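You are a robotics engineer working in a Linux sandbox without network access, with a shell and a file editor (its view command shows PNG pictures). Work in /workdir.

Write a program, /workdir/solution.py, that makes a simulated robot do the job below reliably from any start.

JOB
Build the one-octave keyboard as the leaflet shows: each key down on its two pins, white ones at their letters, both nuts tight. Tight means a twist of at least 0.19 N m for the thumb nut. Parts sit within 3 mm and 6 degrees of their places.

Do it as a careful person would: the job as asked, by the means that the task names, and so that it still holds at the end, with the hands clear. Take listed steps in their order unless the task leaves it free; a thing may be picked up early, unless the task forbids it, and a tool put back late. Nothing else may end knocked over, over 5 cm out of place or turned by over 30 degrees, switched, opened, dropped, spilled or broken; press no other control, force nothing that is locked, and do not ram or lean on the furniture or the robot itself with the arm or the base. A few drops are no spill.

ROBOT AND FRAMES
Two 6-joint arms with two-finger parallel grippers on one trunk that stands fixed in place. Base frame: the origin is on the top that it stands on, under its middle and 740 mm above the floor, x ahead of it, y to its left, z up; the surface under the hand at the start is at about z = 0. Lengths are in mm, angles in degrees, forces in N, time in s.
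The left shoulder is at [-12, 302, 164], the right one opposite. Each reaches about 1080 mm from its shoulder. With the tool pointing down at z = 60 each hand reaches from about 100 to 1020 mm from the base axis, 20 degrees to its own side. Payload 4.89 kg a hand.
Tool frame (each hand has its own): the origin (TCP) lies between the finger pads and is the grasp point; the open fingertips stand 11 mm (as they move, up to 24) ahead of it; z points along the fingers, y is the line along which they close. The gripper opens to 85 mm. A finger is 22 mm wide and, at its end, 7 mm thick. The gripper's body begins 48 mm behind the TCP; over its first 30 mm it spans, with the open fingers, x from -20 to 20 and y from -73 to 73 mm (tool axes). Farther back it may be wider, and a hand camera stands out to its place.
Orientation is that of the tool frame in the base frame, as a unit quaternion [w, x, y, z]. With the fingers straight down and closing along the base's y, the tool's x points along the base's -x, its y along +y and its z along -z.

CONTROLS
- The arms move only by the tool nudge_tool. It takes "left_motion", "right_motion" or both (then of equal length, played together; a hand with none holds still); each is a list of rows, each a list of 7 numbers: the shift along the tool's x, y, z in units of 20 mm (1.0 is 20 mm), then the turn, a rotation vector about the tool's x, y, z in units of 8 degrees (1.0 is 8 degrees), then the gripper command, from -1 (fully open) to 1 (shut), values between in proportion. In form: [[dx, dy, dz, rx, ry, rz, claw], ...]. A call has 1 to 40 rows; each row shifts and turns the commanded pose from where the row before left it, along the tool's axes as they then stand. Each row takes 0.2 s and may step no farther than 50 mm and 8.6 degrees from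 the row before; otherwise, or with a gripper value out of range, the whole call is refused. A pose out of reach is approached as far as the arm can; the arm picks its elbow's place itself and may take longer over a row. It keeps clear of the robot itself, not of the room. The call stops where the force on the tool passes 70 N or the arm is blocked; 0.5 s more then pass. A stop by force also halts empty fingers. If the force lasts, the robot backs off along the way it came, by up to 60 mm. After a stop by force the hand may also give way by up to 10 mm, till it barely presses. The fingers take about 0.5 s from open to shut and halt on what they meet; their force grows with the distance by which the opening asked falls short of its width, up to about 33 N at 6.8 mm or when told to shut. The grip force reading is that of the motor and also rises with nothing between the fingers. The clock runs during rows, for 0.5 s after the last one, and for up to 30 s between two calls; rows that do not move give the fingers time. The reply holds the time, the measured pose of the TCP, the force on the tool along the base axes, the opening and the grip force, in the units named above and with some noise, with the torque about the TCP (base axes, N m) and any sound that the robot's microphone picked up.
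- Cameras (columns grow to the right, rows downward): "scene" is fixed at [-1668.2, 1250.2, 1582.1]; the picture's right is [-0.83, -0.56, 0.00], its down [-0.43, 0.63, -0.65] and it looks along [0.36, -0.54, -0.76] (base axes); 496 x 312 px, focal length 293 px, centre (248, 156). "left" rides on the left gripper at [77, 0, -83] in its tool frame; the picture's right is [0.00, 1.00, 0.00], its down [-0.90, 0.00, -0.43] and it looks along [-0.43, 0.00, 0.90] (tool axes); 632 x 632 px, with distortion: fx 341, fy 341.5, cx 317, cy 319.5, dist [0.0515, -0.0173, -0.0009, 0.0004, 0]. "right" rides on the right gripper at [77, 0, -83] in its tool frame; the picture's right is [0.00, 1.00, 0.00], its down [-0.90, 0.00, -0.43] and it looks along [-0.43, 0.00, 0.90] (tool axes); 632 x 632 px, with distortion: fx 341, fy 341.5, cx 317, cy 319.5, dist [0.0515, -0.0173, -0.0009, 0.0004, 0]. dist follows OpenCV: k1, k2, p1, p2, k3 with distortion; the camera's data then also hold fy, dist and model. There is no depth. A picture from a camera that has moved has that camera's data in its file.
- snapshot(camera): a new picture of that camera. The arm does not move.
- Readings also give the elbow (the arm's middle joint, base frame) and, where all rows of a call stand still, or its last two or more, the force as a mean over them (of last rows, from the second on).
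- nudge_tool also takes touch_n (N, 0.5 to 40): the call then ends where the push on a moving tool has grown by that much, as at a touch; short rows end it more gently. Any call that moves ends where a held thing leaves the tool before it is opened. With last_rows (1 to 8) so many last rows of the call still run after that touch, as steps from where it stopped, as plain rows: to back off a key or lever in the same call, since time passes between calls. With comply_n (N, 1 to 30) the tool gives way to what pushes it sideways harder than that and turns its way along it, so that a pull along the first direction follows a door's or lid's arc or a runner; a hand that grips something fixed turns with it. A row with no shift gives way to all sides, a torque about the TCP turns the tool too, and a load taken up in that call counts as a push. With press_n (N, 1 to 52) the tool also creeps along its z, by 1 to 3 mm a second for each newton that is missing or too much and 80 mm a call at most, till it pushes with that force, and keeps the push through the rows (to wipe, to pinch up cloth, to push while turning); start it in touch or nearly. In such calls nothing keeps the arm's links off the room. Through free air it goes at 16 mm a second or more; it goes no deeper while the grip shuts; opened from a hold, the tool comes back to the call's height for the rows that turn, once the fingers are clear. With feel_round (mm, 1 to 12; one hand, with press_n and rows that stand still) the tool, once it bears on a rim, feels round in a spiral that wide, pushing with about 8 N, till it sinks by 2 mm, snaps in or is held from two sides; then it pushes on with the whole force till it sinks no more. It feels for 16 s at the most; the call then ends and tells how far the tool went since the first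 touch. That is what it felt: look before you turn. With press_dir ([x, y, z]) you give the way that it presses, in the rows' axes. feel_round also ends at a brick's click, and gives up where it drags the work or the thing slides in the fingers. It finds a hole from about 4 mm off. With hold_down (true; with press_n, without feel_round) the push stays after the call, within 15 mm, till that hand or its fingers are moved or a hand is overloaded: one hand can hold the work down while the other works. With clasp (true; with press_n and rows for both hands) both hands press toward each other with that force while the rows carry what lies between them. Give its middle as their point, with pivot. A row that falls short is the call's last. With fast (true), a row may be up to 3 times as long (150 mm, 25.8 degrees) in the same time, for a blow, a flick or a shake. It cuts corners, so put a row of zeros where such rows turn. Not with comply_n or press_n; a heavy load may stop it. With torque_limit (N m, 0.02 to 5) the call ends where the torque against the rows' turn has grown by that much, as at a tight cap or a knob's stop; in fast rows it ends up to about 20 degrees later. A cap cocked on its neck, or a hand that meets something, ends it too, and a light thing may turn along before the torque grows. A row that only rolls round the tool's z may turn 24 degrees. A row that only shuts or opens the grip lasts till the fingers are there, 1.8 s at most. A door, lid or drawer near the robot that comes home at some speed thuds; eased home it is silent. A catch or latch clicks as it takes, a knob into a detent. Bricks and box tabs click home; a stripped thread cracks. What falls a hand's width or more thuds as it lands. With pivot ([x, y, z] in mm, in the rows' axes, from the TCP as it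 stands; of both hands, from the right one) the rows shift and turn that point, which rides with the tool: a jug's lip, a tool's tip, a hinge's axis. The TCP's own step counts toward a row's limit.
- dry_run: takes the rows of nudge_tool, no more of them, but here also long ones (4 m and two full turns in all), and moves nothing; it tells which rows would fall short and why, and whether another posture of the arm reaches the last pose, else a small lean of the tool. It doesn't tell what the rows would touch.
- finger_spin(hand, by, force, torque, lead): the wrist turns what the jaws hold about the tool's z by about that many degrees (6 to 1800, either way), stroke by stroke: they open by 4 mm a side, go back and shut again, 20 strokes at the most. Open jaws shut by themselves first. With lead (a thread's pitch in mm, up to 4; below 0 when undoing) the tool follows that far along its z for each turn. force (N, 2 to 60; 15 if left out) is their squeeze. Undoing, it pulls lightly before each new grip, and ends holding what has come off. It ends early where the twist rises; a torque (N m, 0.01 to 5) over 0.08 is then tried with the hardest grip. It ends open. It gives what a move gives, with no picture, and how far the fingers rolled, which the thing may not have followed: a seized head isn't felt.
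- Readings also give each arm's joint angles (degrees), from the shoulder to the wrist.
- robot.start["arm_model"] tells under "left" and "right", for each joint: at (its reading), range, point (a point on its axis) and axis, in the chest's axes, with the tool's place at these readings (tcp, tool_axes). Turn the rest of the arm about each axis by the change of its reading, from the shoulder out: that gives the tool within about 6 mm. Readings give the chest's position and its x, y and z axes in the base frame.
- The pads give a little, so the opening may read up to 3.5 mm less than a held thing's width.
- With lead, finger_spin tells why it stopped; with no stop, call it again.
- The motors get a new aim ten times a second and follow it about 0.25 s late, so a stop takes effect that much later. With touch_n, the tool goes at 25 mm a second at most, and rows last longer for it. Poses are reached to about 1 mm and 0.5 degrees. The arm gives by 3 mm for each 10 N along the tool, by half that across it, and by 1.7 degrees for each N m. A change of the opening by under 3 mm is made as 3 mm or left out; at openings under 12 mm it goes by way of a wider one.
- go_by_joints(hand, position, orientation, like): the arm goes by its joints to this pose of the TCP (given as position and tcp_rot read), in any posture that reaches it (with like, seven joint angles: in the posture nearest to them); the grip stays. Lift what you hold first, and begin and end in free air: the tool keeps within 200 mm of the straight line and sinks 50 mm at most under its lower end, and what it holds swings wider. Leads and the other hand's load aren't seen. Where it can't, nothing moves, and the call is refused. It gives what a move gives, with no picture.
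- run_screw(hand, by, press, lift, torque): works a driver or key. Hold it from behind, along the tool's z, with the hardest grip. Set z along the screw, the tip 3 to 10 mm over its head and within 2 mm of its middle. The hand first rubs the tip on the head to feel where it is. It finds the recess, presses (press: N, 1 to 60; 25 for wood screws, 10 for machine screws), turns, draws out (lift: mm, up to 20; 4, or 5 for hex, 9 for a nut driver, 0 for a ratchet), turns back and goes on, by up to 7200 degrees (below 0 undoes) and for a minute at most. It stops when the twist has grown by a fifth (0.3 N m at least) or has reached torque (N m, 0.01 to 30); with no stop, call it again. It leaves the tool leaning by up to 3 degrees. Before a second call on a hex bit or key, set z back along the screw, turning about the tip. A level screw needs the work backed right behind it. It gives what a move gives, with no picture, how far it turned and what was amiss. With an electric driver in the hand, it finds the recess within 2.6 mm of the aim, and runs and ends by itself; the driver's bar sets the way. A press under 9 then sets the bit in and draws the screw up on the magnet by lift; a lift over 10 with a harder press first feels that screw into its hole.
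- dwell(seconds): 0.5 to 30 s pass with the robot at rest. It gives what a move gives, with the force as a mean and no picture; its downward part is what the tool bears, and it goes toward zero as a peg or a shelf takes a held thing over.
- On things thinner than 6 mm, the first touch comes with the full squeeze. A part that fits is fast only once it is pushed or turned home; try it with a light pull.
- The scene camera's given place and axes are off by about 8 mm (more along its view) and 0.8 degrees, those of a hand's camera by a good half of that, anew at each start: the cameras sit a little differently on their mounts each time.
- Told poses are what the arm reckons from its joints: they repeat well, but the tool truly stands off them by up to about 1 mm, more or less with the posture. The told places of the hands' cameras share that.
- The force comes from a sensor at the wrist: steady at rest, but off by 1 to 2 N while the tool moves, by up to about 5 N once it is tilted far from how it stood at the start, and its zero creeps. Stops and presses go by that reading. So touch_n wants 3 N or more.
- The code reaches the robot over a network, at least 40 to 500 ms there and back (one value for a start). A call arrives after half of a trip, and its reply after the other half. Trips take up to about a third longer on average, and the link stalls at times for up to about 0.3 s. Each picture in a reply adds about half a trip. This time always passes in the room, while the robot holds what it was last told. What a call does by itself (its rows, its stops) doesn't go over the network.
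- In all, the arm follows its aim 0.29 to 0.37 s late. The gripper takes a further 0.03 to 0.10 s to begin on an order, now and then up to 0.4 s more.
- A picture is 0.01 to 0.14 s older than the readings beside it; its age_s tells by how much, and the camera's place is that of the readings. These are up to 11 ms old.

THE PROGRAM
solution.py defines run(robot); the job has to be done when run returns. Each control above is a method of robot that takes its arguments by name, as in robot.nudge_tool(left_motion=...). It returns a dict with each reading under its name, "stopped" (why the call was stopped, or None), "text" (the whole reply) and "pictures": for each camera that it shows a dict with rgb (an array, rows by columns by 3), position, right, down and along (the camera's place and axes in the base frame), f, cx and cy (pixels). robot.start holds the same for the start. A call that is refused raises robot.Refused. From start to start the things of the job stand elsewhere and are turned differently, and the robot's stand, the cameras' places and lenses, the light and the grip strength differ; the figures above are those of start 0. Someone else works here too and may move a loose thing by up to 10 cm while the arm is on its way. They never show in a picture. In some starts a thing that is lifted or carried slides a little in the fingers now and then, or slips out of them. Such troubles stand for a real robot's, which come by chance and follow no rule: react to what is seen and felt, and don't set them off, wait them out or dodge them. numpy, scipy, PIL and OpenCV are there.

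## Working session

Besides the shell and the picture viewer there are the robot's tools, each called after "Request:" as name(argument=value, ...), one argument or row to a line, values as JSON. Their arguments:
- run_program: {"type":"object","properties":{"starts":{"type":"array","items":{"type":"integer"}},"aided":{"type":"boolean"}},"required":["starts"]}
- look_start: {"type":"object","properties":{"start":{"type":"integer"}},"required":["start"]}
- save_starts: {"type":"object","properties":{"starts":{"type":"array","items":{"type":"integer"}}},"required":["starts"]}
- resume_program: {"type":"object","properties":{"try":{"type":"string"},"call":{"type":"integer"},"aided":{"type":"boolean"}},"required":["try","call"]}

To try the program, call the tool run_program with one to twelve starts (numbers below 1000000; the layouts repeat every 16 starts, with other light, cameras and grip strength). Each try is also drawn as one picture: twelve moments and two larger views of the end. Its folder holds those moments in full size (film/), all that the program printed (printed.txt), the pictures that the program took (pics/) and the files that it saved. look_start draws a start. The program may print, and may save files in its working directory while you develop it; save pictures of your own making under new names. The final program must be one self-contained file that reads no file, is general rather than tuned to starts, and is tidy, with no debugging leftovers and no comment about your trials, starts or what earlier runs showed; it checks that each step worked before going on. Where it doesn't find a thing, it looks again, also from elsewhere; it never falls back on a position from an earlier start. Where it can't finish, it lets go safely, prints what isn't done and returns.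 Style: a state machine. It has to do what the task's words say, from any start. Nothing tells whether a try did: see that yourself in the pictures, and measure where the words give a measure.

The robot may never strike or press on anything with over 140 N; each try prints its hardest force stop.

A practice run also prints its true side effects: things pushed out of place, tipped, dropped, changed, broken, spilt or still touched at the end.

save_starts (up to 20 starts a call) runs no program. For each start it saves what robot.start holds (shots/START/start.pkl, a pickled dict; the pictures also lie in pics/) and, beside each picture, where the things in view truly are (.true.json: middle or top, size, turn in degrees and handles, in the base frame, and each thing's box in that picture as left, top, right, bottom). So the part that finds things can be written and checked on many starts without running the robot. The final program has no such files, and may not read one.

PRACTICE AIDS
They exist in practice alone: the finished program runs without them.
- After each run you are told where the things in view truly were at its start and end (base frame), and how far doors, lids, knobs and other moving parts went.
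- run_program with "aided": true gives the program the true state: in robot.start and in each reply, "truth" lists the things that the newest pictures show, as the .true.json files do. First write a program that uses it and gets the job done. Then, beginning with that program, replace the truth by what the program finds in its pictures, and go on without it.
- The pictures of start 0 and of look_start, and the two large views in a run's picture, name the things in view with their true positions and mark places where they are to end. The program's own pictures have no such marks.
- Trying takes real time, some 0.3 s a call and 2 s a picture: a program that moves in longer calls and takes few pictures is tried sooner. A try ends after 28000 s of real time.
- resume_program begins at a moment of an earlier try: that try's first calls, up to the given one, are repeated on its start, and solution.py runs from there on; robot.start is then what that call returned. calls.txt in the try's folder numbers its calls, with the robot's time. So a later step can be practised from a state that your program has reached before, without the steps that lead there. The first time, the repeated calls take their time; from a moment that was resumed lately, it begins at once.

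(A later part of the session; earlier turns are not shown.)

```bash
cd /workdir && head -c 29000 src/e_job.py
```

```text
# ---------------------------------------------------------------- seats and grips

class Seat:
    """A place on the frame and the shape of the part that goes there. Its guides' tips are at height entry."""

    def __init__(self, name, kind, place, entry):
        self.name, self.kind, self.shape, self.pose, self.entry = name, kind, SHAPES[kind], place, entry
        self.filled = self.down = self.tight = False
        self.high_spot = None     # where to press on a part that is not down
        self.tries = self.slides = self.misses = self.presses = self.spins = 0

    @property
    def done(self):
        return self.filled and self.down and (self.tight or self.kind != "nut")

    def takes(self, part, frame):
        """Whether a part is on this seat's guides."""
        off = inv(frame.pose @ self.pose) @ part.pose
        ends = apply(off, [(-60, 0, 0), (60, 0, 0)]) if self.kind != "nut" else np.zeros((1, 3))
        return (part.shape is self.shape and norm(off[:2, 3]) < 3 and off[2, 3] < 8 and off[2, 2] > 0.98
                and abs(ends[:, 1]).max() < 3.5 and (off[0, 0] > 0 or self.kind not in KEYS))


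def leaflet_order():
    return ([Seat("the felt rail", "felt rail", pose(PEG_X, 0, BOARD_Z, 90), PEG_Z)]
            + [Seat(f"the key {note} sharp", "sharp", pose(0, y, KEY_Z), PIN_Z) for note, y in zip("CDFGA", SHARP_Y)]
            + [Seat(f"the key {note}", note, pose(0, TAIL_Y[note], KEY_Z), PIN_Z) for note in NOTES]
            + [Seat("the stop rail", "stop rail", pose(STUD_X, 0, POST_Z, 90), STUD_Z)]
            + [Seat(f"the {name} nut", "nut", pose(STUD_X, side * STUD_Y, RAIL_Z), STUD_Z)
               for name, side in (("left", 1), ("right", -1))])


def grips(shape, for_seat):
    """Ways to hold a part, as tool poses in its frame, each with a cost."""
    heights, turns = {3: 0}, {0: 0, 180: 0}     # of the fingertips over the part's underside
    if shape.kind == "nut":
        spots, turns = {0: 0}, {turn: 0 for turn in range(-150, 181, 30)}
        heights = heights if for_seat else {3: 0, 8: 30}
    elif not for_seat:
        spots = {x: 0.2 * abs(x - 25 * (shape.kind in KEYS)) for x in range(-72, int(shape.high[0]) - 12, 12)}
        heights = {3: 0, shape.height - 8: 15, shape.height - 5: 50}
    elif shape.kind in KEYS:
        spots, turns = {62: 0, 78: 10, 40: 12, 22: 20, 95: 30}, {0: 0, 180: 30}
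        heights = {7: 0} if shape.kind in NOTES else heights
    else:
        spots = {12: 0, -12: 0, 40: 15, -40: 15, 70: 40, -70: 40}
    for x, height, turn, tilt in itertools.product(spots, heights, turns, (0, 12, -12, 24, -24)):
        if for_seat and shape.kind.endswith("rail") and (x > 0) != (turn == 180):     # the camera is to see a hole
            continue
        corner = 11 * abs(np.sin(np.radians(tilt))) * (height < 6)
        grip = pose(x, 0, height + corner, turn, tilt) @ pose(z=fingertip(shape.width)) @ DOWN
        if finger_gap(grip, shape.opening, [Thing(shape, np.eye(4))]) > 2:
            yield spots[x] + heights[height] + turns[turn] + 3 * abs(tilt), grip


def finger_gap(tool, opening, things):
    points = apply(tool, hand_points(opening))
    return min([thing.gaps(points).min() for thing in things if norm(thing.middle - tool[:3, 3]) < 330] + [50])


def room_round(part, things):
    points = apply(part.pose, part.shape.hull)
    return min([thing.gaps(points).min() for thing in things if norm(thing.middle - part.middle) < 400] + [50])


def let_go_pose(kind, place, grip):
    """Where a part is when it is let go. A white key leans nose down, with the fingers over its neighbours."""
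    if kind not in NOTES:
        return place
    place = place @ pose(pitch=-2.5)
    lowest = apply(place @ grip, hand_points(12))[:, 2].min()
    return raised(place, max(0.0, KEY_Z + 17.5 - lowest))


def cheapest(options, count=1):
    """Of options that begin with their cost, those that cost least and can be taken, without it."""
    return [option[1:] for option in sorted(options, key=lambda option: option[0])[:count] if option[0] < 1000]


# ---------------------------------------------------------------- the job

STEREO = ((0, -70), (0, 70), (85, 0))
PECKS = ((0, 0), (0, 0), (1.1, 0), (-1.1, 0), (0, 1.1), (0, -1.1))     # offsets for a part that misses its guides


class Job:
    """The state machine. Each state is a method that returns the next one."""

    def __init__(self, robot):
        self.rig = Rig(robot)
        self.seats = leaflet_order()
        self.frame = None     # with the parts that are on it
        self.frame_moved = False
        self.loose = []     # the parts whose places are known
        self.lost = []     # the parts that have to be found again, where they last were
        self.span = None     # between these two y the parts were laid out
        self.snags = []     # places where a grasp has failed
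        self.seat = self.arm = self.part = self.grip = self.goal = None

    # -- what is known of the room

    def around(self, part):
        return [self.frame] + [other for other in self.loose if other is not part]

    def fill(self, seat, filled=True):
        seat.filled, seat.down, seat.tight = filled, False, False
        self.frame = Thing(assembly([seat for seat in self.seats if seat.filled]), self.frame.pose)

    def follow_frame(self, views, before=()):
        """Keeps the frame's pose up to date, as this camera sees it."""
        frame = Thing(self.frame.shape, self.frame.pose)
        quality, share = fit(views, frame, [*before, *self.loose], NUDGED, (8, 5, 3, 2))
        log("frame", quality, share, to_step(inv(self.frame.pose) @ frame.pose)[[0, 1, 5]])
        self.frame_moved = quality < 0.5
        if self.frame_moved:
            raise Trouble("the frame is not where it was")
        self.frame = frame

    def has(self, kind):
        return any(part.kind == kind for part in self.loose)

    def scan(self, x, y):
        """Brings the list of loose parts, and the table's known extent, up to date with one picture."""
        view, = self.rig.look_around(x, y, 320)
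        fixed = [self.frame] + [part for part in self.loose if part.astray]
        seen = find_parts(view, fixed)
        for old in (part for part in self.loose if not part.astray):
            same = [new for new in seen if overlap(new, old)]
            quality, share = support([view], old, fixed)
            if not same and (share < 0.6 or quality > 0.45):
                seen.append(old)
            elif same and same[0].kind == "key" and apart(same[0].pose, old.pose) < 15 and old.kind in KEYS:
                same[0].shape = old.shape
        self.loose = seen + fixed[1:]
        for side, known in self.rig.edge.items():
            self.rig.edge[side] = table_edge(view, side, known, [self.frame])
        log("scan", x, y, [*map(int, self.rig.edge.values())], " ".join("%s(%d,%d)" % (p.kind, *p.middle[:2]) for p in self.loose))

    def seek(self, kind, x, y):
        """Looks from three sides for a part, however it may lie near this place."""
        views = self.rig.look_around(x, y, 230, STEREO)
        log("seek", kind, x, y); save_seek(self, kind, views)
        if np.hypot(*(self.frame.middle[:2] - (x, y))) < 200:
            self.follow_frame(views)
        for other in list(self.loose):
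            if support(views, other, self.around(other))[1] > 0.6:
                if fit(views, other, self.around(other), reaches=(5, 3, 2))[0] < 0.55:
                    self.loose.remove(other)
                    self.lost.append(other)
        part = find_stray(views, kind, self.around(None), [self.frame.pose @ self.seat.pose])
        log("found", part and (part.shape.roll, part.middle, to_step(part.pose)[3:]))
        if part and not self.seat.filled and self.seat.takes(part, self.frame):
            self.fill(self.seat)
        elif part:
            self.loose.append(part)
        return part is not None

    def calibrate(self, arm):
        """Finds the true mount of an arm's camera from four views of the frame."""
        centre = apply(self.frame.pose, (-15, 0, 0))
        out = centre[:2] - arm.base[:2]
        x, y = arm.base[:2] + out * min(1.0, 800 / norm(out))
        views = []
        for dx, dy, z, yaw in ((-20, 0, 160, 0), (-10, -20, 160, 70), (75, 0, 130, 0), (-10, 20, 160, -70)):
            tools = [pose(x + dx, y + dy, z, yaw * share) @ DOWN for share in (1, 0.7, 0.4)]
            arm.opening = 60
            self.rig.travel(arm, min(tools, key=lambda tool: self.rig.strain(arm, tool)))
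            views.append(arm.look())
        quality, _ = fit(views, self.frame, reaches=(22, 15, 10, 6, 4, 2.5, 2), calibrate=True)
        log("calibrated", arm.name, quality, to_step(arm.mount), self.frame.pose[:3, 3], yaw_of(self.frame.pose))
        if quality < 0.75:
            arm.mount[:] = np.eye(4)
            raise Trouble("the frame is not where it was seen")

    # -- planning

    def takes(self, part, for_seat):
        """Ways to take a part up: cost, arm and grip."""
        others = self.around(part)
        for cost, grip in grips(part.shape, for_seat):
            tool = part.pose @ grip
            gap = min(finger_gap(tool, part.shape.opening, others),
                      4 * apply(tool, hand_points(part.shape.opening))[:, 2].min() - 4)
            cost += 8 * max(0, 5 - gap) + 100 * sum(apart(tool, snag) < 15 for snag in self.snags)
            for arm in self.rig.arms if gap > 0.5 else ():
                strain = max(self.rig.strain(arm, tool), self.rig.strain(arm, arm.lifted(tool)))
                yield cost + strain + 0.1 * norm(part.middle - arm.base), arm, grip

    def ways_to_seat(self, part):
        """Ways to take a part up and onto the seat: cost, arm, part, grip and the part's goal on the frame."""
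        for cost, arm, grip in self.takes(part, True):
            turns = ([turn - yaw_of(grip) for turn in (0, 60, -60)] if part.kind == "nut"
                     else [0] if part.kind in KEYS else [0, 180])
            for goal in (self.seat.pose @ pose(yaw=turn) for turn in turns if cost < 1000):
                end = let_go_pose(part.kind, self.frame.pose @ goal, grip) @ grip
                if finger_gap(end, part.shape.opening, [Thing(SHAPES["frame"], self.frame.pose)]) > 2:
                    turning = abs(wrap(yaw_of(end) - yaw_of(part.pose @ grip))) + abs(yaw_of(end))
                    yield (cost + self.rig.strain(arm, end) + 0.1 * norm(end[:3, 3] - arm.base) + 0.05 * turning,
                           arm, part, grip, goal)

    def feasible(self, arm, part, grip, goal):
        self.rig.park(self.rig.other(arm))
        arm.opening = part.shape.opening
        try:
            path = self.rig.way(arm, arm.aim, part.pose @ grip)
            if goal is not None:
                end = let_go_pose(part.kind, self.frame.pose @ goal, grip) @ grip
                path += self.rig.way(arm, part.pose @ grip, end, Thing(part.shape, inv(grip)))
        except Trouble:
            return False
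        return arm.can_follow(path)

    def free_places(self, shape):
        """Places on the table, among those where the parts were laid out, with room for a part: cost and pose."""
        for dx, y, yaw in itertools.product((0, -30), np.arange(*self.span, 12.0), (0, 180)):
            place = pose(self.frame.middle[0] + dx, y, 0, yaw) @ pose(-shape.middle[0])
            room = room_round(Thing(shape, place), self.around(None))
            if room > 13:
                yield 3 * max(0, 35 - room) + 0.1 * yaw + 0.1 * abs(y) - 0.2 * dx, place

    def meetings(self, giver, shape):
        """Ways for the other hand to take a part over so that it then lies as shape does: cost, tool poses, grip."""
        taker, load = self.rig.other(giver), giver.load
        grip, change = inv(load.pose), load.shape.turn @ inv(shape.turn)
        holds = [(cost, hold) for cost, hold in grips(shape, False)
                 if hold[2, 2] < -0.999 and hold[2, 3] < 4 + fingertip(shape.width) and abs(hold[0, 3] - grip[0, 3]) > 55]
        holds = [hold for hold, in cheapest(holds, 2)]
        for (place,), yaw in itertools.product(cheapest(self.free_places(shape), 24)[::4], range(0, 360, 20)):
            middle = apply(place, shape.middle)
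            part = pose(*middle[:2], CARRY_Z + 25, yaw, 0, wrap(shape.roll - load.shape.roll) / 2) @ pose(*-load.shape.middle)
            for hold in holds if giver.side * part[1, 2] > 0.5 else ():
                giving, taking = part @ grip, part @ change @ hold
                yield (self.rig.strain(giver, giving, load) + self.rig.strain(taker, taking) + 0.1 * abs(middle[1])
                       + 50 * abs(part[0, 2]) + 0.05 * (abs(yaw_of(giving)) + abs(yaw_of(taking))), giving, taking, hold)

    # -- states

    def survey(self):
        """Finds the frame, calibrates the cameras on it and finds the parts beside it."""
        right, left = self.rig.arms
        best = 0.0
        for x, y in ((330, -280), (330, -100), (330, -460), (330, 100), (230, -200), (450, -200)):
            frame, quality = find_frame(*self.rig.look_around(x, y, 320, arms=None if y > 0 else [right]))
            log("frame", quality, frame and frame.pose[:3, 3])
            if quality > best:
                self.frame, best = frame, quality
            if best > 0.75:
                break
        if best < 0.55:
            raise Trouble("the frame was not found")
        y = self.frame.pose[1, 3]
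        for arm, offsets in ((right, (-180, -360)), (left, (200, 380))):
            self.calibrate(arm)
            for dy in offsets:
                self.scan(310, y + dy)
        laid_out = [thing.middle[1] for thing in self.around(None) if thing.kind != "nut"]
        self.span = min(laid_out), max(laid_out)
        return self.choose

    def choose(self):
        """Decides what comes next."""
        if self.span is None:
            return self.survey
        if self.frame_moved:
            return self.find_frame_again
        seat = self.seat = next((seat for seat in self.seats if not seat.done), None)
        if seat is None:
            return None
        log("=====", seat.name, self.rig.readings["time"]); save_state(self)
        seat.tries += 1
        if seat.tries > 30:
            return None
        if self.lost:
            return self.locate
        if seat.filled:
            return self.tighten if seat.kind == "nut" and not seat.tight else self.inspect
        return self.plan if self.has(seat.kind) else self.search

    def find_frame_again(self):
        views = self.rig.look_around(*self.frame.middle[:2], 320, ((20, -60), (20, 60)))
        self.frame = find_near(views, self.frame)
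        self.follow_frame(views)
        return self.choose

    def locate(self):
        """Finds a part that has fallen or has been moved."""
        part = self.lost[0]
        for dx, dy in ((0, 0), (0, -140), (0, 140), (-130, 0), (110, 0))[:dev_seeks()]:
            if self.seek(part.kind, part.middle[0] + dx, part.middle[1] + dy):
                break
        self.lost.remove(part)
        return self.choose

    def search(self):
        """Looks all over the table for a part that has not been seen."""
        kind, y = self.seat.kind, self.frame.pose[1, 3]
        spots = [(x, y + dy) for x in (330, 200) for dy in (0, -200, 200, -400, 400)] + [(450, y + 300), (450, y - 300)]
        if kind in KEYS:
            first = [apply(part.pose, (-70, 0, 0))[:2] for part in self.loose if part.kind == "key"]
        else:
            first = [(200, -150), (200, 100), (130, -250), (130, 200)]
        for spot in first + spots:
            self.scan(*spot)
            if self.has(kind):
                return self.choose
        self.loose = [part for part in self.loose if part.kind != "key"]
        if not any(self.seek(kind, *spot) for spot in first + spots):
            self.seat.tries += 15
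        return self.choose

    def plan(self):
        """Chooses a hand and a grip. A part that lies astray is first laid upright on the table."""
        strays = sorted((part for part in self.loose if part.astray), key=lambda part: -part.middle[2])
        parts = strays[:1] or [part for part in self.loose if part.kind == self.seat.kind]
        direct = (way for part in parts if not part.astray for way in self.ways_to_seat(part))
        detours = ((cost, arm, part, grip, None) for part in parts for cost, arm, grip in self.takes(part, False))
        for ways in (direct, detours):
            for way in cheapest(ways, 16):
                if self.feasible(*way):
                    self.arm, self.part, self.grip, self.goal = way
                    log("plan", self.arm.name, self.part.kind, self.part.middle, to_step(self.grip @ DOWN), self.goal is None)
                    return self.pick
        self.part = parts[0]
        return self.drag

    def drag(self):
        """Draws a part, with the shut fingers on its top, away from what keeps them off its sides."""
        part, options = self.part, []
        others, shape = self.around(part), part.shape
        room = room_round(part, others)
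        for x, angle in itertools.product([0] if part.kind == "nut" else range(-60, 101, 20), range(0, 360, 45)):
            way = pose(yaw=angle)[:3, 0]
            if min(room_round(Thing(shape, part.pose @ pose(*way * far)), others) for far in (8, 25)) < min(room, 3) - 1.5:
                continue
            top = max(box[5] for box in shape.boxes if box[0] - 11 < x < box[1] + 11)
            for turn in (0, 180):
                tool = part.pose @ pose(x, 3 * way[1], top + 2 + fingertip(0), turn) @ DOWN
                gain = finger_gap(part.pose @ pose(*way * 25) @ pose(x, 0, 3 + fingertip(shape.width)) @ DOWN, shape.opening, others)
                options += [(self.rig.strain(arm, tool) - 10 * min(gain, 12) + 0.2 * abs(x) + 0.1 * norm(part.middle - arm.base)
                             + 100 * sum(apart(tool, snag) < 15 for snag in self.snags), arm, tool, part.pose[:3, :3] @ way)
                            for arm in self.rig.arms if finger_gap(tool, 0, others) > 1]
        self.loose.remove(part)
        self.lost.append(part)
        for arm, tool, way in cheapest(options):
            log("drag", arm.name, tool[:3, 3], way)
            self.snags.append(tool)
            self.press_at(arm, tool, [(way @ tool[:3, :3])[:2] * 4] * 7, 6)
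        return self.choose

    def press_at(self, arm, tool, shifts, force):
        arm.opening = 0
        self.rig.travel(arm, tool @ pose(z=-12))
        arm.move(tool @ pose(z=2), step=4, touch_n=4)
        arm.rub(shifts, force)
        arm.back_off(25)

    def pick(self):
        arm, part, grip = self.arm, self.part, self.grip
        self.rig.travel(arm, part.pose @ grip @ pose(z=-38))
        before = part.pose
        self.loose.remove(part)
        self.lost.append(part)
        quality, share = fit([arm.look()], part, self.around(part), reaches=(6, 4, 2.5) if part.astray else (14, 8, 4, 2.5))
        log("pre-grasp", quality, share, to_step(inv(before) @ part.pose)[[0, 1, 5]])
        if quality < (0.5 if part.astray else 0.65) or apart(part.pose, before) > 10:
            self.snags += [before @ grip] * int(part.astray)
            raise Trouble("the part is not where it was seen")
        tool = part.pose @ grip
        self.snags.append(tool)
        try:
            if not arm.move(tool @ pose(z=-24), tool, step=6, touch_n=6):
                raise Trouble("the fingers met something")
            arm.grasp(part.shape, grip)
        except Trouble:
            arm.back_off(30)
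            raise
        self.snags.pop()
        self.lost.remove(part)
        if part.pose[2, 3] > 5 and not arm.move(raised(arm.aim, 30), step=5, touch_n=15):     # it may be wedged
            arm.let_go()
            self.lost.append(part)
            self.snags.append(tool)
            arm.back_off(30)
            raise Trouble("the part is stuck")
        arm.move(arm.lifted(arm.aim, arm.load))
        return self.carry if self.goal is not None else self.hand_over if part.shape.roll else self.put_down

    def hand_over(self):
        """Passes a part that has rolled over to the other hand, which takes it a quarter turn nearer to upright."""
        giver, taker = self.arm, self.rig.other(self.arm)
        roll = giver.load.shape.roll
        shapes = [rolled(giver.load.kind, new) for new in dev_rolls((90, 270) if roll == 180 else (0,))]
        taker.opening = round(shapes[0].width + 24)
        for giving, taking, hold, shape in cheapest(((*way, shape) for shape in shapes for way in self.meetings(giver, shape)), 10):
            giver_path = self.rig.way(giver, giver.aim, giving, giver.load)
            taker_path = self.rig.way(taker, taker.aim, taking @ pose(z=-90), idle=giving)
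            if giver.can_follow(giver_path) and taker.can_follow(taker_path + [taking]):
                break
        else:
            raise Trouble("the hands cannot meet")
        log("meeting", giving[:3, 3], yaw_of(giving), yaw_of(taking), hold[0, 3])
        giver.move(*giver_path)
        taker.move(*taker_path, taking @ pose(z=-35))
        try:
            dev_look(taker)
            if not taker.move(taking, step=6, touch_n=8):
                raise Trouble("the fingers met something")
            taker.grasp(shape, hold)
            log("forces", self.rig.readings["left_force"], self.rig.readings["right_force"])
            giver.let_go()
            self.arm = taker
        finally:
            self.rig.other(self.arm).back_off(100)
        return self.put_down

    def put_down(self):
        """Lays the held part on the table: back where it was, or else where there is room."""
        arm = self.arm
        shape, grip = arm.load.shape, inv(arm.load.pose)
        places = [*self.free_places(shape), *([] if self.goal is None else [(-50, self.part.pose)])]
        options = ((cost + self.rig.strain(arm, place @ grip, arm.load) + 0.1 * norm(place[:3, 3] - arm.base), place)
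                   for cost, place in places)
        for place, in cheapest(options, 8):
            tool = raised(place, -shape.low[2]) @ grip
            if arm.can_follow(self.rig.way(arm, arm.aim, tool, arm.load)):
                self.rig.travel(arm, raised(tool, 30))
                arm.move(raised(tool, 16), tool, step=4, touch_n=5)
                arm.let_go()
                self.loose.append(Thing(shape, place))
                log("put down", shape.kind, shape.roll, self.loose[-1].middle, arm.tool[2, 3] - tool[2, 3])
                arm.back_off(30)
                return self.choose
        raise Trouble("there is no room to put the part down")

    def carry(self):
        """Brings the part over its seat, and sees how it sits in the fingers and where the frame is."""
        arm, seat = self.arm, self.seat
        end = let_go_pose(seat.kind, self.frame.pose @ self.goal, self.grip)
        self.rig.travel(arm, arm.lifted(end @ self.grip, arm.load))
        dev_drop(self)
        view, held = arm.look(), arm.carried
        quality, _ = fit([view], held, freedom=NUT_IN_HAND if seat.kind == "nut" else IN_HAND, reaches=(10, 5, 3))
        slide = to_step(self.grip @ inv(view.tool) @ held.pose)
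        log("in hand", quality, slide[[0, 1, 2, 5]], arm.width)
        if quality < 0.55 or norm(slide[:3]) > 3.5 or (seat.slides < 3 and not is_steady(view, held, 3.5)):
            seat.slides += 1
            raise Trouble("the part has slid in the fingers")
        arm.load.pose = inv(view.tool) @ held.pose
        self.follow_frame([view], [held])
        return self.insert

    def insert(self):
        """Lowers the part onto its guides."""
        arm, seat = self.arm, self.seat
        grip = inv(arm.load.pose)
        end = let_go_pose(seat.kind, self.frame.pose @ self.goal, grip) @ pose(*PECKS[seat.misses % len(PECKS)])
        if seat.kind in NOTES:     # its nose goes in a little to the right, clear of the key before it
            shy = end @ pose(yaw=0.5 + dev_bias(seat))
            arm.settle(raised(shy, 29) @ grip)
            if arm.move(raised(shy, 18) @ grip, step=4, touch_n=8):
                arm.move(raised(end, 16) @ grip, end @ grip, step=4, touch_n=8)
        else:
            arm.settle(raised(end, seat.entry + 5 - end[2, 3]) @ grip)
            arm.move(end @ grip, step=4, touch_n=8)
        if seat.kind == "nut" and arm.carried.pose[2, 3] > STUD_Z - 2.5:
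            arm.rub([(0, 0)] * 2, 8, feel_round=3)
        view, held = arm.look(), arm.carried
        off = to_step(inv(end) @ held.pose)
        quality, _ = fit([view], held, freedom=IN_HAND, reaches=(5, 3))
        log("down", off, quality, self.rig.readings[arm.name + "_force"], self.rig.readings[arm.name + "_ft_torque"])
        if off[2] > (STUD_Z - 2.5 - RAIL_Z if seat.kind == "nut" else 6) or not is_steady(view, held, 6):
            seat.misses += 1
            arm.move(raised(arm.aim, 30), step=8)
            if seat.misses % 3:
                return self.carry
            raise Trouble("the part does not go onto its guides")
        self.fill(seat)
        if seat.kind == "nut":
            arm.load = None
            return self.spin
        arm.let_go()
        arm.back_off(25)
        return self.inspect

    def inspect(self):
        """Looks at the keyboard from both sides and sees which parts are down on their seats."""
        views = self.rig.look_around(*apply(self.frame.pose, (15, 0, 0))[:2], 200, ((0, 80), (0, -80)))
        self.follow_frame(views)
        filled = [seat for seat in self.seats if seat.filled]
        for seat in filled:
            place = self.frame.pose @ seat.pose
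            part, rest = Thing(seat.shape, place), Thing(assembly([s for s in filled if s is not seat]), self.frame.pose)
            quality, share = fit(views, part, [rest], SEATED, (7, 4, 2.5))
            spots = np.array([(x, seat.shape.middle[1] * (x < 0), 0) for x in PRESS_AT[seat.kind]])
            heights = apply(inv(place) @ part.pose, spots)[:, 2]
            if not seat.down or heights.max() > 1.5 or quality < 0.6: log("check", seat.name, quality, share, to_step(inv(place) @ part.pose), heights)
            seat.high_spot = None
            if share < 0.25 and seat.down:
                continue
            if quality < 0.45 or not seat.takes(part, self.frame):
                self.fill(seat, False)
                self.lost.append(part)
                continue
            seat.down = heights.max() < 2.8 or seat.presses >= 4
            if not seat.down:
                seat.high_spot = spots[heights.argmax()] + (0, 0, heights.max())
        return self.press if not self.lost and any(seat.filled and not seat.down for seat in self.seats) else self.choose

    def press(self):
        """Presses a part down where it stands up, with a small rub that lets it find its guides."""
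        seat = max((seat for seat in self.seats if seat.filled and not seat.down), key=lambda seat: -seat.high_spot[0])
        seat.presses += 1
        if seat.kind == "nut":
            seat.tight = False
            return self.choose
        x, y, height = seat.high_spot
        top = max(box[5] for box in seat.shape.boxes if box[0] < x < box[1])
        tools = [self.frame.pose @ seat.pose @ pose(x, y, height + top + fingertip(0), turn) @ DOWN for turn in (0, 180)]
        for arm, tool in cheapest((self.rig.strain(arm, tool) + 0.1 * apart(arm.tool, tool) + 0.1 * abs(yaw_of(tool)), arm, tool)
                                  for arm in self.rig.arms for tool in tools):
            log("press", seat.name, seat.high_spot)
            self.press_at(arm, tool, [(0, -2.5), (0, 0), (0, 2.5), (0, 2), (0, 0), (2, -2), (-4, 0), (2, 0), (0, 0)], 4)
        return self.inspect

    def tighten(self):
        """Puts the open fingers round a nut that is on its stud."""
        seat = self.seat
        nut = Thing(seat.shape, self.frame.pose @ seat.pose)
        fit(self.rig.look_around(*nut.middle[:2], 200, STEREO[:2]), nut, freedom=SEATED, reaches=(7, 4, 2.5))
        for arm, grip in cheapest(self.takes(nut, True)):
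            arm.opening = seat.shape.opening
            self.rig.travel(arm, raised(nut.pose @ grip, 20))
            if arm.move(nut.pose @ grip, step=4, touch_n=6):
                self.arm = arm
                return self.spin
        raise Trouble("the fingers cannot get round the nut")

    def spin(self):
        """Runs the nut down till the twist has risen."""
        arm, seat = self.arm, self.seat
        for _ in range(5):
            reply = self.rig.call("finger_spin", hand=arm.name, by=1800, force=15, torque=0.3, lead=1.0)
            log({k: v for k, v in reply.items() if not k.startswith(("left", "right", "chest", "text", "truth"))}, arm.tool[:3, 3], arm.width)
            if reply["stopped"]:
                break
        seat.tight = "rose to the torque" in (reply["stopped"] or "")
        arm.opening, arm.aim = max(arm.width, seat.shape.opening), arm.tool
        arm.ba
```

```bash
cd /workdir && tail -c +28900 src/e_job.py; cat dev/hook.py dev/build.sh dev/rt.py dev/x_data.py
```

```text
d"] or "")
        arm.opening, arm.aim = max(arm.width, seat.shape.opening), arm.tool
        arm.back_off(30)
        return self.inspect

    def recover(self):
        """Takes stock after a step that did not work."""
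        for arm in self.rig.arms:
            if arm.load and not arm.holds():
                log("DROPPED at", arm.tool[:3, 3], arm.width)
                self.lost.append(arm.carried)
                arm.let_go()
        return self.put_down if self.arm and self.arm.load else self.choose

    def let_down(self):
        """Lowers the held part onto what is below it and lets go."""
        arm = self.arm
        try:
            arm.move(raised(arm.aim, -arm.points(arm.aim, arm.load)[:, 2].min()), step=5, touch_n=5)
        finally:
            self.lost.append(arm.carried)
            arm.let_go()
        arm.back_off(30)
        return self.choose

    def run(self):
        state, troubles = self.survey, 0     # troubles since a step last worked
        state = resumed(self) or state
        while state and troubles < 8:
            try:
                last, state = state, state()
                troubles *= last in (self.recover, self.choose)
            except (Trouble, self.rig.robot.Refused) as trouble:
                log("TROUBLE", trouble)
                troubles += 1
                state = self.let_down if troubles > 2 and self.arm and self.arm.load else self.recover
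        for arm in self.rig.arms:
            try:
                self.rig.park(arm)
            except Trouble as trouble:
                print("The hand is not parked:", trouble)
        left = [seat.name for seat in self.seats if not seat.done or seat.presses >= 4]
        print("Not done: " + ", ".join(left) if left else "The keyboard is built.")


def run(robot):
    Job(robot).run()


# ---- development hook
import pickle as _pickle, time as _time
np.set_printoptions(suppress=True, linewidth=200, precision=2)
_calls = []
_out = open("log.txt", "w")


def log(*a):
    print(len(_calls), *[round(float(x), 2) if isinstance(x, (float, np.floating)) else x for x in a], file=_out, flush=True)


_states = {}
_RESUME = None


def save_state(job):
    _states[len(_calls)] = dict(frame=job.frame.pose.tolist(), loose=[_dump(p) for p in job.loose], lost=[_dump(p) for p in job.lost], span=[float(v) for v in job.span], edge={k: float(v) for k, v in job.rig.edge.items()},
                                mounts=[a.mount.tolist() for a in job.rig.arms], seats=[(s.filled, bool(s.down), s.tight) for s in job.seats], model=job.rig.robot.start["arm_model"])
    _pickle.dump(_states, open("states.pkl", "wb"))


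_seeks = []


def _dump(t):
    return (t.kind, t.shape.roll, t.pose.tolist())


def save_seek(job, kind, views):
    _seeks.append(dict(call=len(_calls), kind=kind, frame=job.frame.pose.tolist(), filled=[s.filled for s in job.seats], seat=job.seats.index(job.seat), loose=[_dump(p) for p in job.loose]))
    _pickle.dump(_seeks, open("seeks.pkl", "wb"))


def dev_drop(job): pass
def dev_bias(seat): return 0
def dev_look(arm): pass
def dev_rolls(r): return r
def dev_seeks(): return 9


def resumed(job):
    s = _RESUME
    if s:
        job.loose, job.lost = ([Thing(rolled(k, r), np.array(p)) for k, r, p in s[n]] for n in ("loose", "lost")); job.rig.edge = s["edge"]; job.span = s["span"]
        for a, m in zip(job.rig.arms, s["mounts"]): a.mount[:] = m
        for seat, v in zip(job.seats, s["seats"]): seat.filled, seat.down, seat.tight = v
        job.frame = Thing(assembly([t for t in job.seats if t.filled]), np.array(s["frame"]))
        return job.choose


class _Spy:
    def __init__(self, robot):
        self._r = robot; self.start = robot.start; self.Refused = robot.Refused
        if _RESUME: self.start = {"arm_model": _RESUME["model"], **robot.start}

    def __getattr__(self, name):
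        def call(**kw):
            r = getattr(self._r, name)(**kw)
            _calls.append((name, kw, {k: ({c: {a: b for a, b in p.items() if a != "rgb"} for c, p in v.items()} if k == "pictures" else v) for k, v in r.items()}))
            return r
        return call


_run = run


def run(robot):
    t = _time.process_time()
    import os; log(os.getcwd())
    try:
        _run(_Spy(robot))
    except BaseException:
        import traceback; log(traceback.format_exc()); print("CRASH", traceback.format_exc()[-300:])
    finally:
        log("cpu", _time.process_time() - t)
        _pickle.dump(({k: v for k, v in robot.start.items() if k != "pictures"}, _calls), open("calls.pkl", "wb"))
cd /workdir; cat src/[a-e]_*.py dev/hook.py $1 > solution.py; python3 -m pyflakes solution.py 2>/dev/null | head
import sys,pickle,glob,time,re,os
sys.path.insert(0,'/workdir/dev')
from show import sheet
exec(''.join(open(f).read() for f in sorted(glob.glob('/workdir/src/[a-e]_*.py'))))
np.set_printoptions(suppress=True,linewidth=200,precision=2)
log=lambda *a:None
def tool(rep,h):
    T=pose(*rep[h+'_position']); q=rep[h+'_tcp_rot']; T[:3,:3]=Rotation.from_quat([*q[1:],q[0]]).as_matrix(); return T
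class Run:
    def __init__(s,name):
        s.d=sorted(glob.glob(f'/workdir/runs/{name}*'))[0]; s.start,s.calls=pickle.load(open(s.d+'/calls.pkl','rb')); s.mount={'left':np.eye(4),'right':np.eye(4)}; s.frame={}
        s.log=open(s.d+'/log.txt').read()
        for h,m,f,y in re.findall(r'calibrated (\w+) \S+ \[(.*?)\] \[(.*?)\] (\S+)',s.log): s.mount[h]=from_step(np.array(m.split(),float)); s.frame[h]=pose(*map(float,f.split()),float(y))
        s.pics=sorted(f for f in glob.glob(s.d+'/pics/*.png') if not os.path.basename(f).startswith('000'))
        s.snaps=[i+1 for i,c in enumerate(s.calls) if c[0]=='snapshot']
    def readings(s,n):
        return next((c[2] for c in s.calls[:n][::-1] if 'time' in c[2] and 'left_position' in c[2]),s.start)
    def view(s,n):
        c=s.calls[n-1]; h=c[1]['camera']; p=dict(c[2]['pictures'][h]); p['rgb']=cv2.imread(s.pics[s.snaps.index(n)])[:,:,::-1]; r=s.readings(n)
        return View(p,tool(r,h),r[h+'_gripper_width'],s.mount[h])
def draw(v,things,sc=1.,others=(),mask=True):
    im=v.rgb.astype(np.uint8).copy()
    if mask: im[v.free<.5]=im[v.free<.5]*.8+(0,0,40)
    im=cv2.resize(im,None,fx=sc,fy=sc,interpolation=cv2.INTER_CUBIC)
    for t in things:
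        m=Match(v,t,[o for o in others if o is not t],2.5)
        if len(m.points):
            for u,ok in zip((v.project(apply(t.pose,m.points))+.5)*sc-.5,m.found&(abs(m.offset)<1.3)): cv2.circle(im,tuple(int(x*16) for x in u),16,(0,255,255) if ok else (255,0,255),-1,cv2.LINE_AA,4)
    return im
def truth(r,n,name=None,near=None):
    T=r.calls[n-1][2].get('truth') or []
    T=[t for t in T if (name is None or name in t['name'])]
    if near is not None: T=sorted(T,key=lambda t:norm(np.array(t['centre'])-near))[:1]
    return [(t['name'],t['centre'],t['yaw'],t['tilt'],t['foot_top_z']) for t in T]
if __name__=='__main__':
    r=Run(sys.argv[1]); ns=[int(a) for a in sys.argv[2].split(',')]
    sheet([draw(r.view(n),[],mask=False) for n in ns],min(3,len(ns)),'/workdir/v/s1.png',float(sys.argv[3]) if len(sys.argv)>3 else 1)


# ---- data run: drops on purpose, and forced hand-overs
_Z = [328.5, 337.9, 298.4, 350.0, 330.5, 318.3, 270.2, 284.1, 311.8, 297.6, 306.5, 329.1, 327.9, 287.9, 283.1, 285.5]
_S = dict(n=None, force=None, skipped=set())
_init = Job.__init__
def _job_init(self, robot):
    _init(self, robot)
    n = _S["n"] = int(np.argmin(abs(np.array(_Z) - robot.start["left_position"][2]))); _S["rng"] = np.random.default_rng(n); log("start", n)
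    _S["rolls"] = {11: {"the key C sharp": [270], "the key C": [90], "the felt rail": [90]}, 12: {"the key F": [90, 180], "the stop rail": [270], "the key D sharp": [90, 180]}}.get(n, {})
Job.__init__ = _job_init
def dev_seeks(): return 1
def dev_rolls(r):
    f, _S["force"] = _S["force"], None
    return r if f is None else (f,)
def dev_look(arm): arm.look()
def dev_bias(seat): return -1.4 * (_S["n"] in (4, 10) and seat.kind in ("D", "F") ) + 1.0 * (_S["n"] == 4 and seat.kind == "E")
_plan, _pick, _carry, _locate, _choose = Job.plan, Job.pick, Job.carry, Job.locate, Job.choose
def plan(self):
    nxt = _plan(self)
    if _S["rolls"].get(self.seat.name) and nxt == self.pick:
        self.goal = None; _S["force"] = _S["rolls"][self.seat.name].pop(0)
    return nxt
def pick(self):
    nxt = _pick(self)
    return self.hand_over if _S["force"] is not None else nxt
def carry(self):
    n, rng, arm, i = _S["n"], _S["rng"], self.arm, self.seats.index(self.seat)
    if n in (1, 8, 13): drop, f = i > 0 and rng.random() < 0.7 or (i == 0 and n != 1), rng.choice([0, 0.15, 0.4, 0.7, 1.0], p=[.3, .25, .15, .15, .15])
    elif n in (4, 10): drop, f = i in (10, 12, 14, 15) or (i == 13 and n == 4), (1.0 if i in (10, 14) else 0.6)
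    else: drop = False
    if not drop: return _carry(self)
    end = arm.lifted(self.frame.pose @ self.goal @ self.grip, arm.load)
    path = [p for p in self.rig.way(arm, arm.aim, end, arm.load) if p is not None]
    at = path[int(f * (len(path) - 1))] @ pose(roll=rng.uniform(-35, 35) * (f < 1 or rng.random() < .5))
    self.rig.travel(arm, arm.lifted(at, arm.load))
    log("INJECT", self.seat.name, f); part = arm.carried; arm.load = None; arm.set_opening(part.shape.width + 25); self.lost.append(part)
    return self.choose
def locate(self):
    kind = self.lost[0].kind
    nxt = _locate(self)
    if not self.has(kind):
        for seat in self.seats:
            if seat.kind == kind and not seat.filled and seat not in _S["skipped"]: _S["skipped"].add(seat); break
    elif kind == "sharp" and self.seat.kind == "sharp": _S["skipped"].add(self.seat)
    return nxt
Seat.done = property(lambda s: s in _S["skipped"] or s.tries > 8 or s.filled and s.down and (s.tight or s.kind != "nut"))
def search(self):
    if self.seat.kind in KEYS: self.seat.tries += 9; return self.choose
    for spot in [(200, -150), (200, 100), (130, -250), (130, 200)]:
        self.scan(*spot)
        if self.has(self.seat.kind): return self.choose
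    self.seat.tries += 9
    return self.choose
Job.plan, Job.pick, Job.carry, Job.locate, Job.search = plan, pick, carry, locate, search
```

```bash
cd /workdir && cat dev/mock.py; ls runs | tail -30; ls runs/016_start1 | head -20
```

```text
"""Kinematic mock: tests the state machine and the planner, with vision replaced by the truth."""
import sys,pickle,glob,json,time,os
os.chdir('/tmp')
exec(''.join(open(f).read() for f in sorted(glob.glob('/workdir/src/[a-e]_*.py'))+['/workdir/dev/hook.py']))
VERBOSE=len(sys.argv)>3
LOG=[]
def log(*a):
    LOG.append(' '.join(str(round(float(x),1)) if isinstance(x,(float,np.floating)) else str(x) for x in a))
    if VERBOSE and not LOG[-1].startswith(('  ','frame','check','width','in hand','down','pre-')): print(LOG[-1][:170])
save_state=lambda j:None; save_seek=lambda *a:None
LAY=pickle.load(open('/workdir/dev/layouts.pkl','rb'))
class V:
    def __init__(s,t): s.tool=t
class Robot:
    class Refused(Exception): pass
    def __init__(s,n):
        s.start=pickle.load(open(f'/workdir/shots/{n}/start.pkl','rb')); s.r={k:v for k,v in s.start.items() if k!='pictures'}; s.job=None; s.rows=0; s.worst=[1e9,1e9]
    def nudge_tool(s,left_motion=None,right_motion=None,**o):
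        h='left' if left_motion else 'right'; rows=left_motion or right_motion; arm=[a for a in s.job.rig.arms if a.name==h][0]; T=arm.tool
        assert 1<=len(rows)<=40
        for r in rows:
            assert norm(r[:3])*20<=50 and norm(r[3:6])*8<=8.6, r
            T=T@from_step(np.array(r[:6])*(20,20,20,8,8,8)); s.rows+=1
            g=s.job.rig.gaps(arm,T,arm.load,s.job.rig.other(arm).tool); s.worst=np.minimum(s.worst,g)
            if g[1]<-5 and VERBOSE: print('    TIGHT',h,T[:3,3].round(),round(yaw_of(T)),np.round(g))
        q=Rotation.from_matrix(T[:3,:3]).as_quat(); w=(1-rows[-1][6])*42.5
        f=sys._getframe(4)
        if f.f_code.co_name=='grasp': w=f.f_locals['shape'].width
        elif arm.load: w=arm.load.shape.width
        s.r={**s.r,h+'_position':list(T[:3,3]),h+'_tcp_rot':[q[3],*q[:3]],h+'_gripper_width':w,'stopped':None,'time':s.rows*.2,'text':''}
        return s.r
    def dry_run(s,**k): return {'text':'every row is in reach'}
    def finger_spin(s,**k): return {**s.r,'stopped':'the twist at the wrist rose to the torque asked for'}
Arm.look=lambda s:V(s.tool)
fit=lambda *a,**k:(1.,1.); support=lambda *a,**k:(1.,1.); is_steady=lambda *a:True
def trial(n,seed):
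    global find_frame,find_parts,table_edge,find_stray,dev_drop
    rng=np.random.default_rng(seed); L=LAY[n]; robot=Robot(n); job=Job(robot); robot.job=job; LOG.clear()
    find_frame=lambda v:(Thing(SHAPES['frame'],L['frame']),1.); first=[Thing(SHAPES[k],p) for k,p in L['parts']]
    def find_parts(v,o):
        r=first[:]; first.clear(); return r
    table_edge=lambda v,side,known,t:max(known,-L['frame'][1,3]+540 if side<0 else 640)
    def dev_drop(job):
        if seed and rng.random()<.25 and job.seat.kind!='nut':
            job.origin=job.part.pose; job.rig.readings[job.arm.name+'_gripper_width']=0; raise Trouble('dropped')
    def find_stray(views,kind,others,hints):
        if hasattr(job,'dragged'): p=job.dragged; del job.dragged; return p
        sh=rolled(kind,int(rng.choice([0,90,180,270])))
        for _ in range(200):
            if rng.random()<.3: p=job.frame.pose@pose(rng.normal(0,20),rng.normal(0,50),rng.uniform(40,65),rng.normal(0,20),rng.normal(0,8),rng.normal(0,10))
            else: p=job.origin@pose(rng.normal(0,15),rng.normal(0,20),-sh.low[2],rng.normal(0,8))
            t=Thing(sh,p)
            if room_round(t,others)>0 and abs(t.middle[1])<job.rig.edge[-1]-30: return t
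    pa=Job.press_at
    def press_at(s,arm,tool,shifts,force):
        pa(s,arm,tool,shifts,force); s.dragged=Thing(s.part.shape,pose(*(tool[:3,:2]@np.sum(shifts,0)))@s.part.pose)
    job.press_at=press_at.__get__(job)
    t=time.process_time(); job.run()
    c=lambda w:sum(l.startswith(w) for l in LOG)
    print(' start',n,seed,'rows',robot.rows,'gaps',robot.worst.round(),'cpu',round(time.process_time()-t),'drops',c('DROPPED'),'meet',c('meeting'),'drag',c('drag'),[l[8:] for l in LOG if l.startswith('TROUBLE') and 'dropped' not in l],flush=True)
if __name__=='__main__':
    for n in eval(sys.argv[1]):
        for seed in eval(sys.argv[2]): trial(n,seed)
002_start1
003_start4
004_start4
005_start4
006_start0
006_start1
006_start2
006_start3
006_start5
006_start6
006_start7
006_start9
007_start3
008_start3
009_start6
010_start3
011_start3
012_start3
013_start3
014_start3
015_start0
015_start3
016_start1
016_start10
016_start11
016_start12
016_start13
016_start4
016_start8
calls.pkl
calls.txt
film
film.png
log.txt
pics
printed.txt
seeks.pkl
solution.py
states.pkl
```

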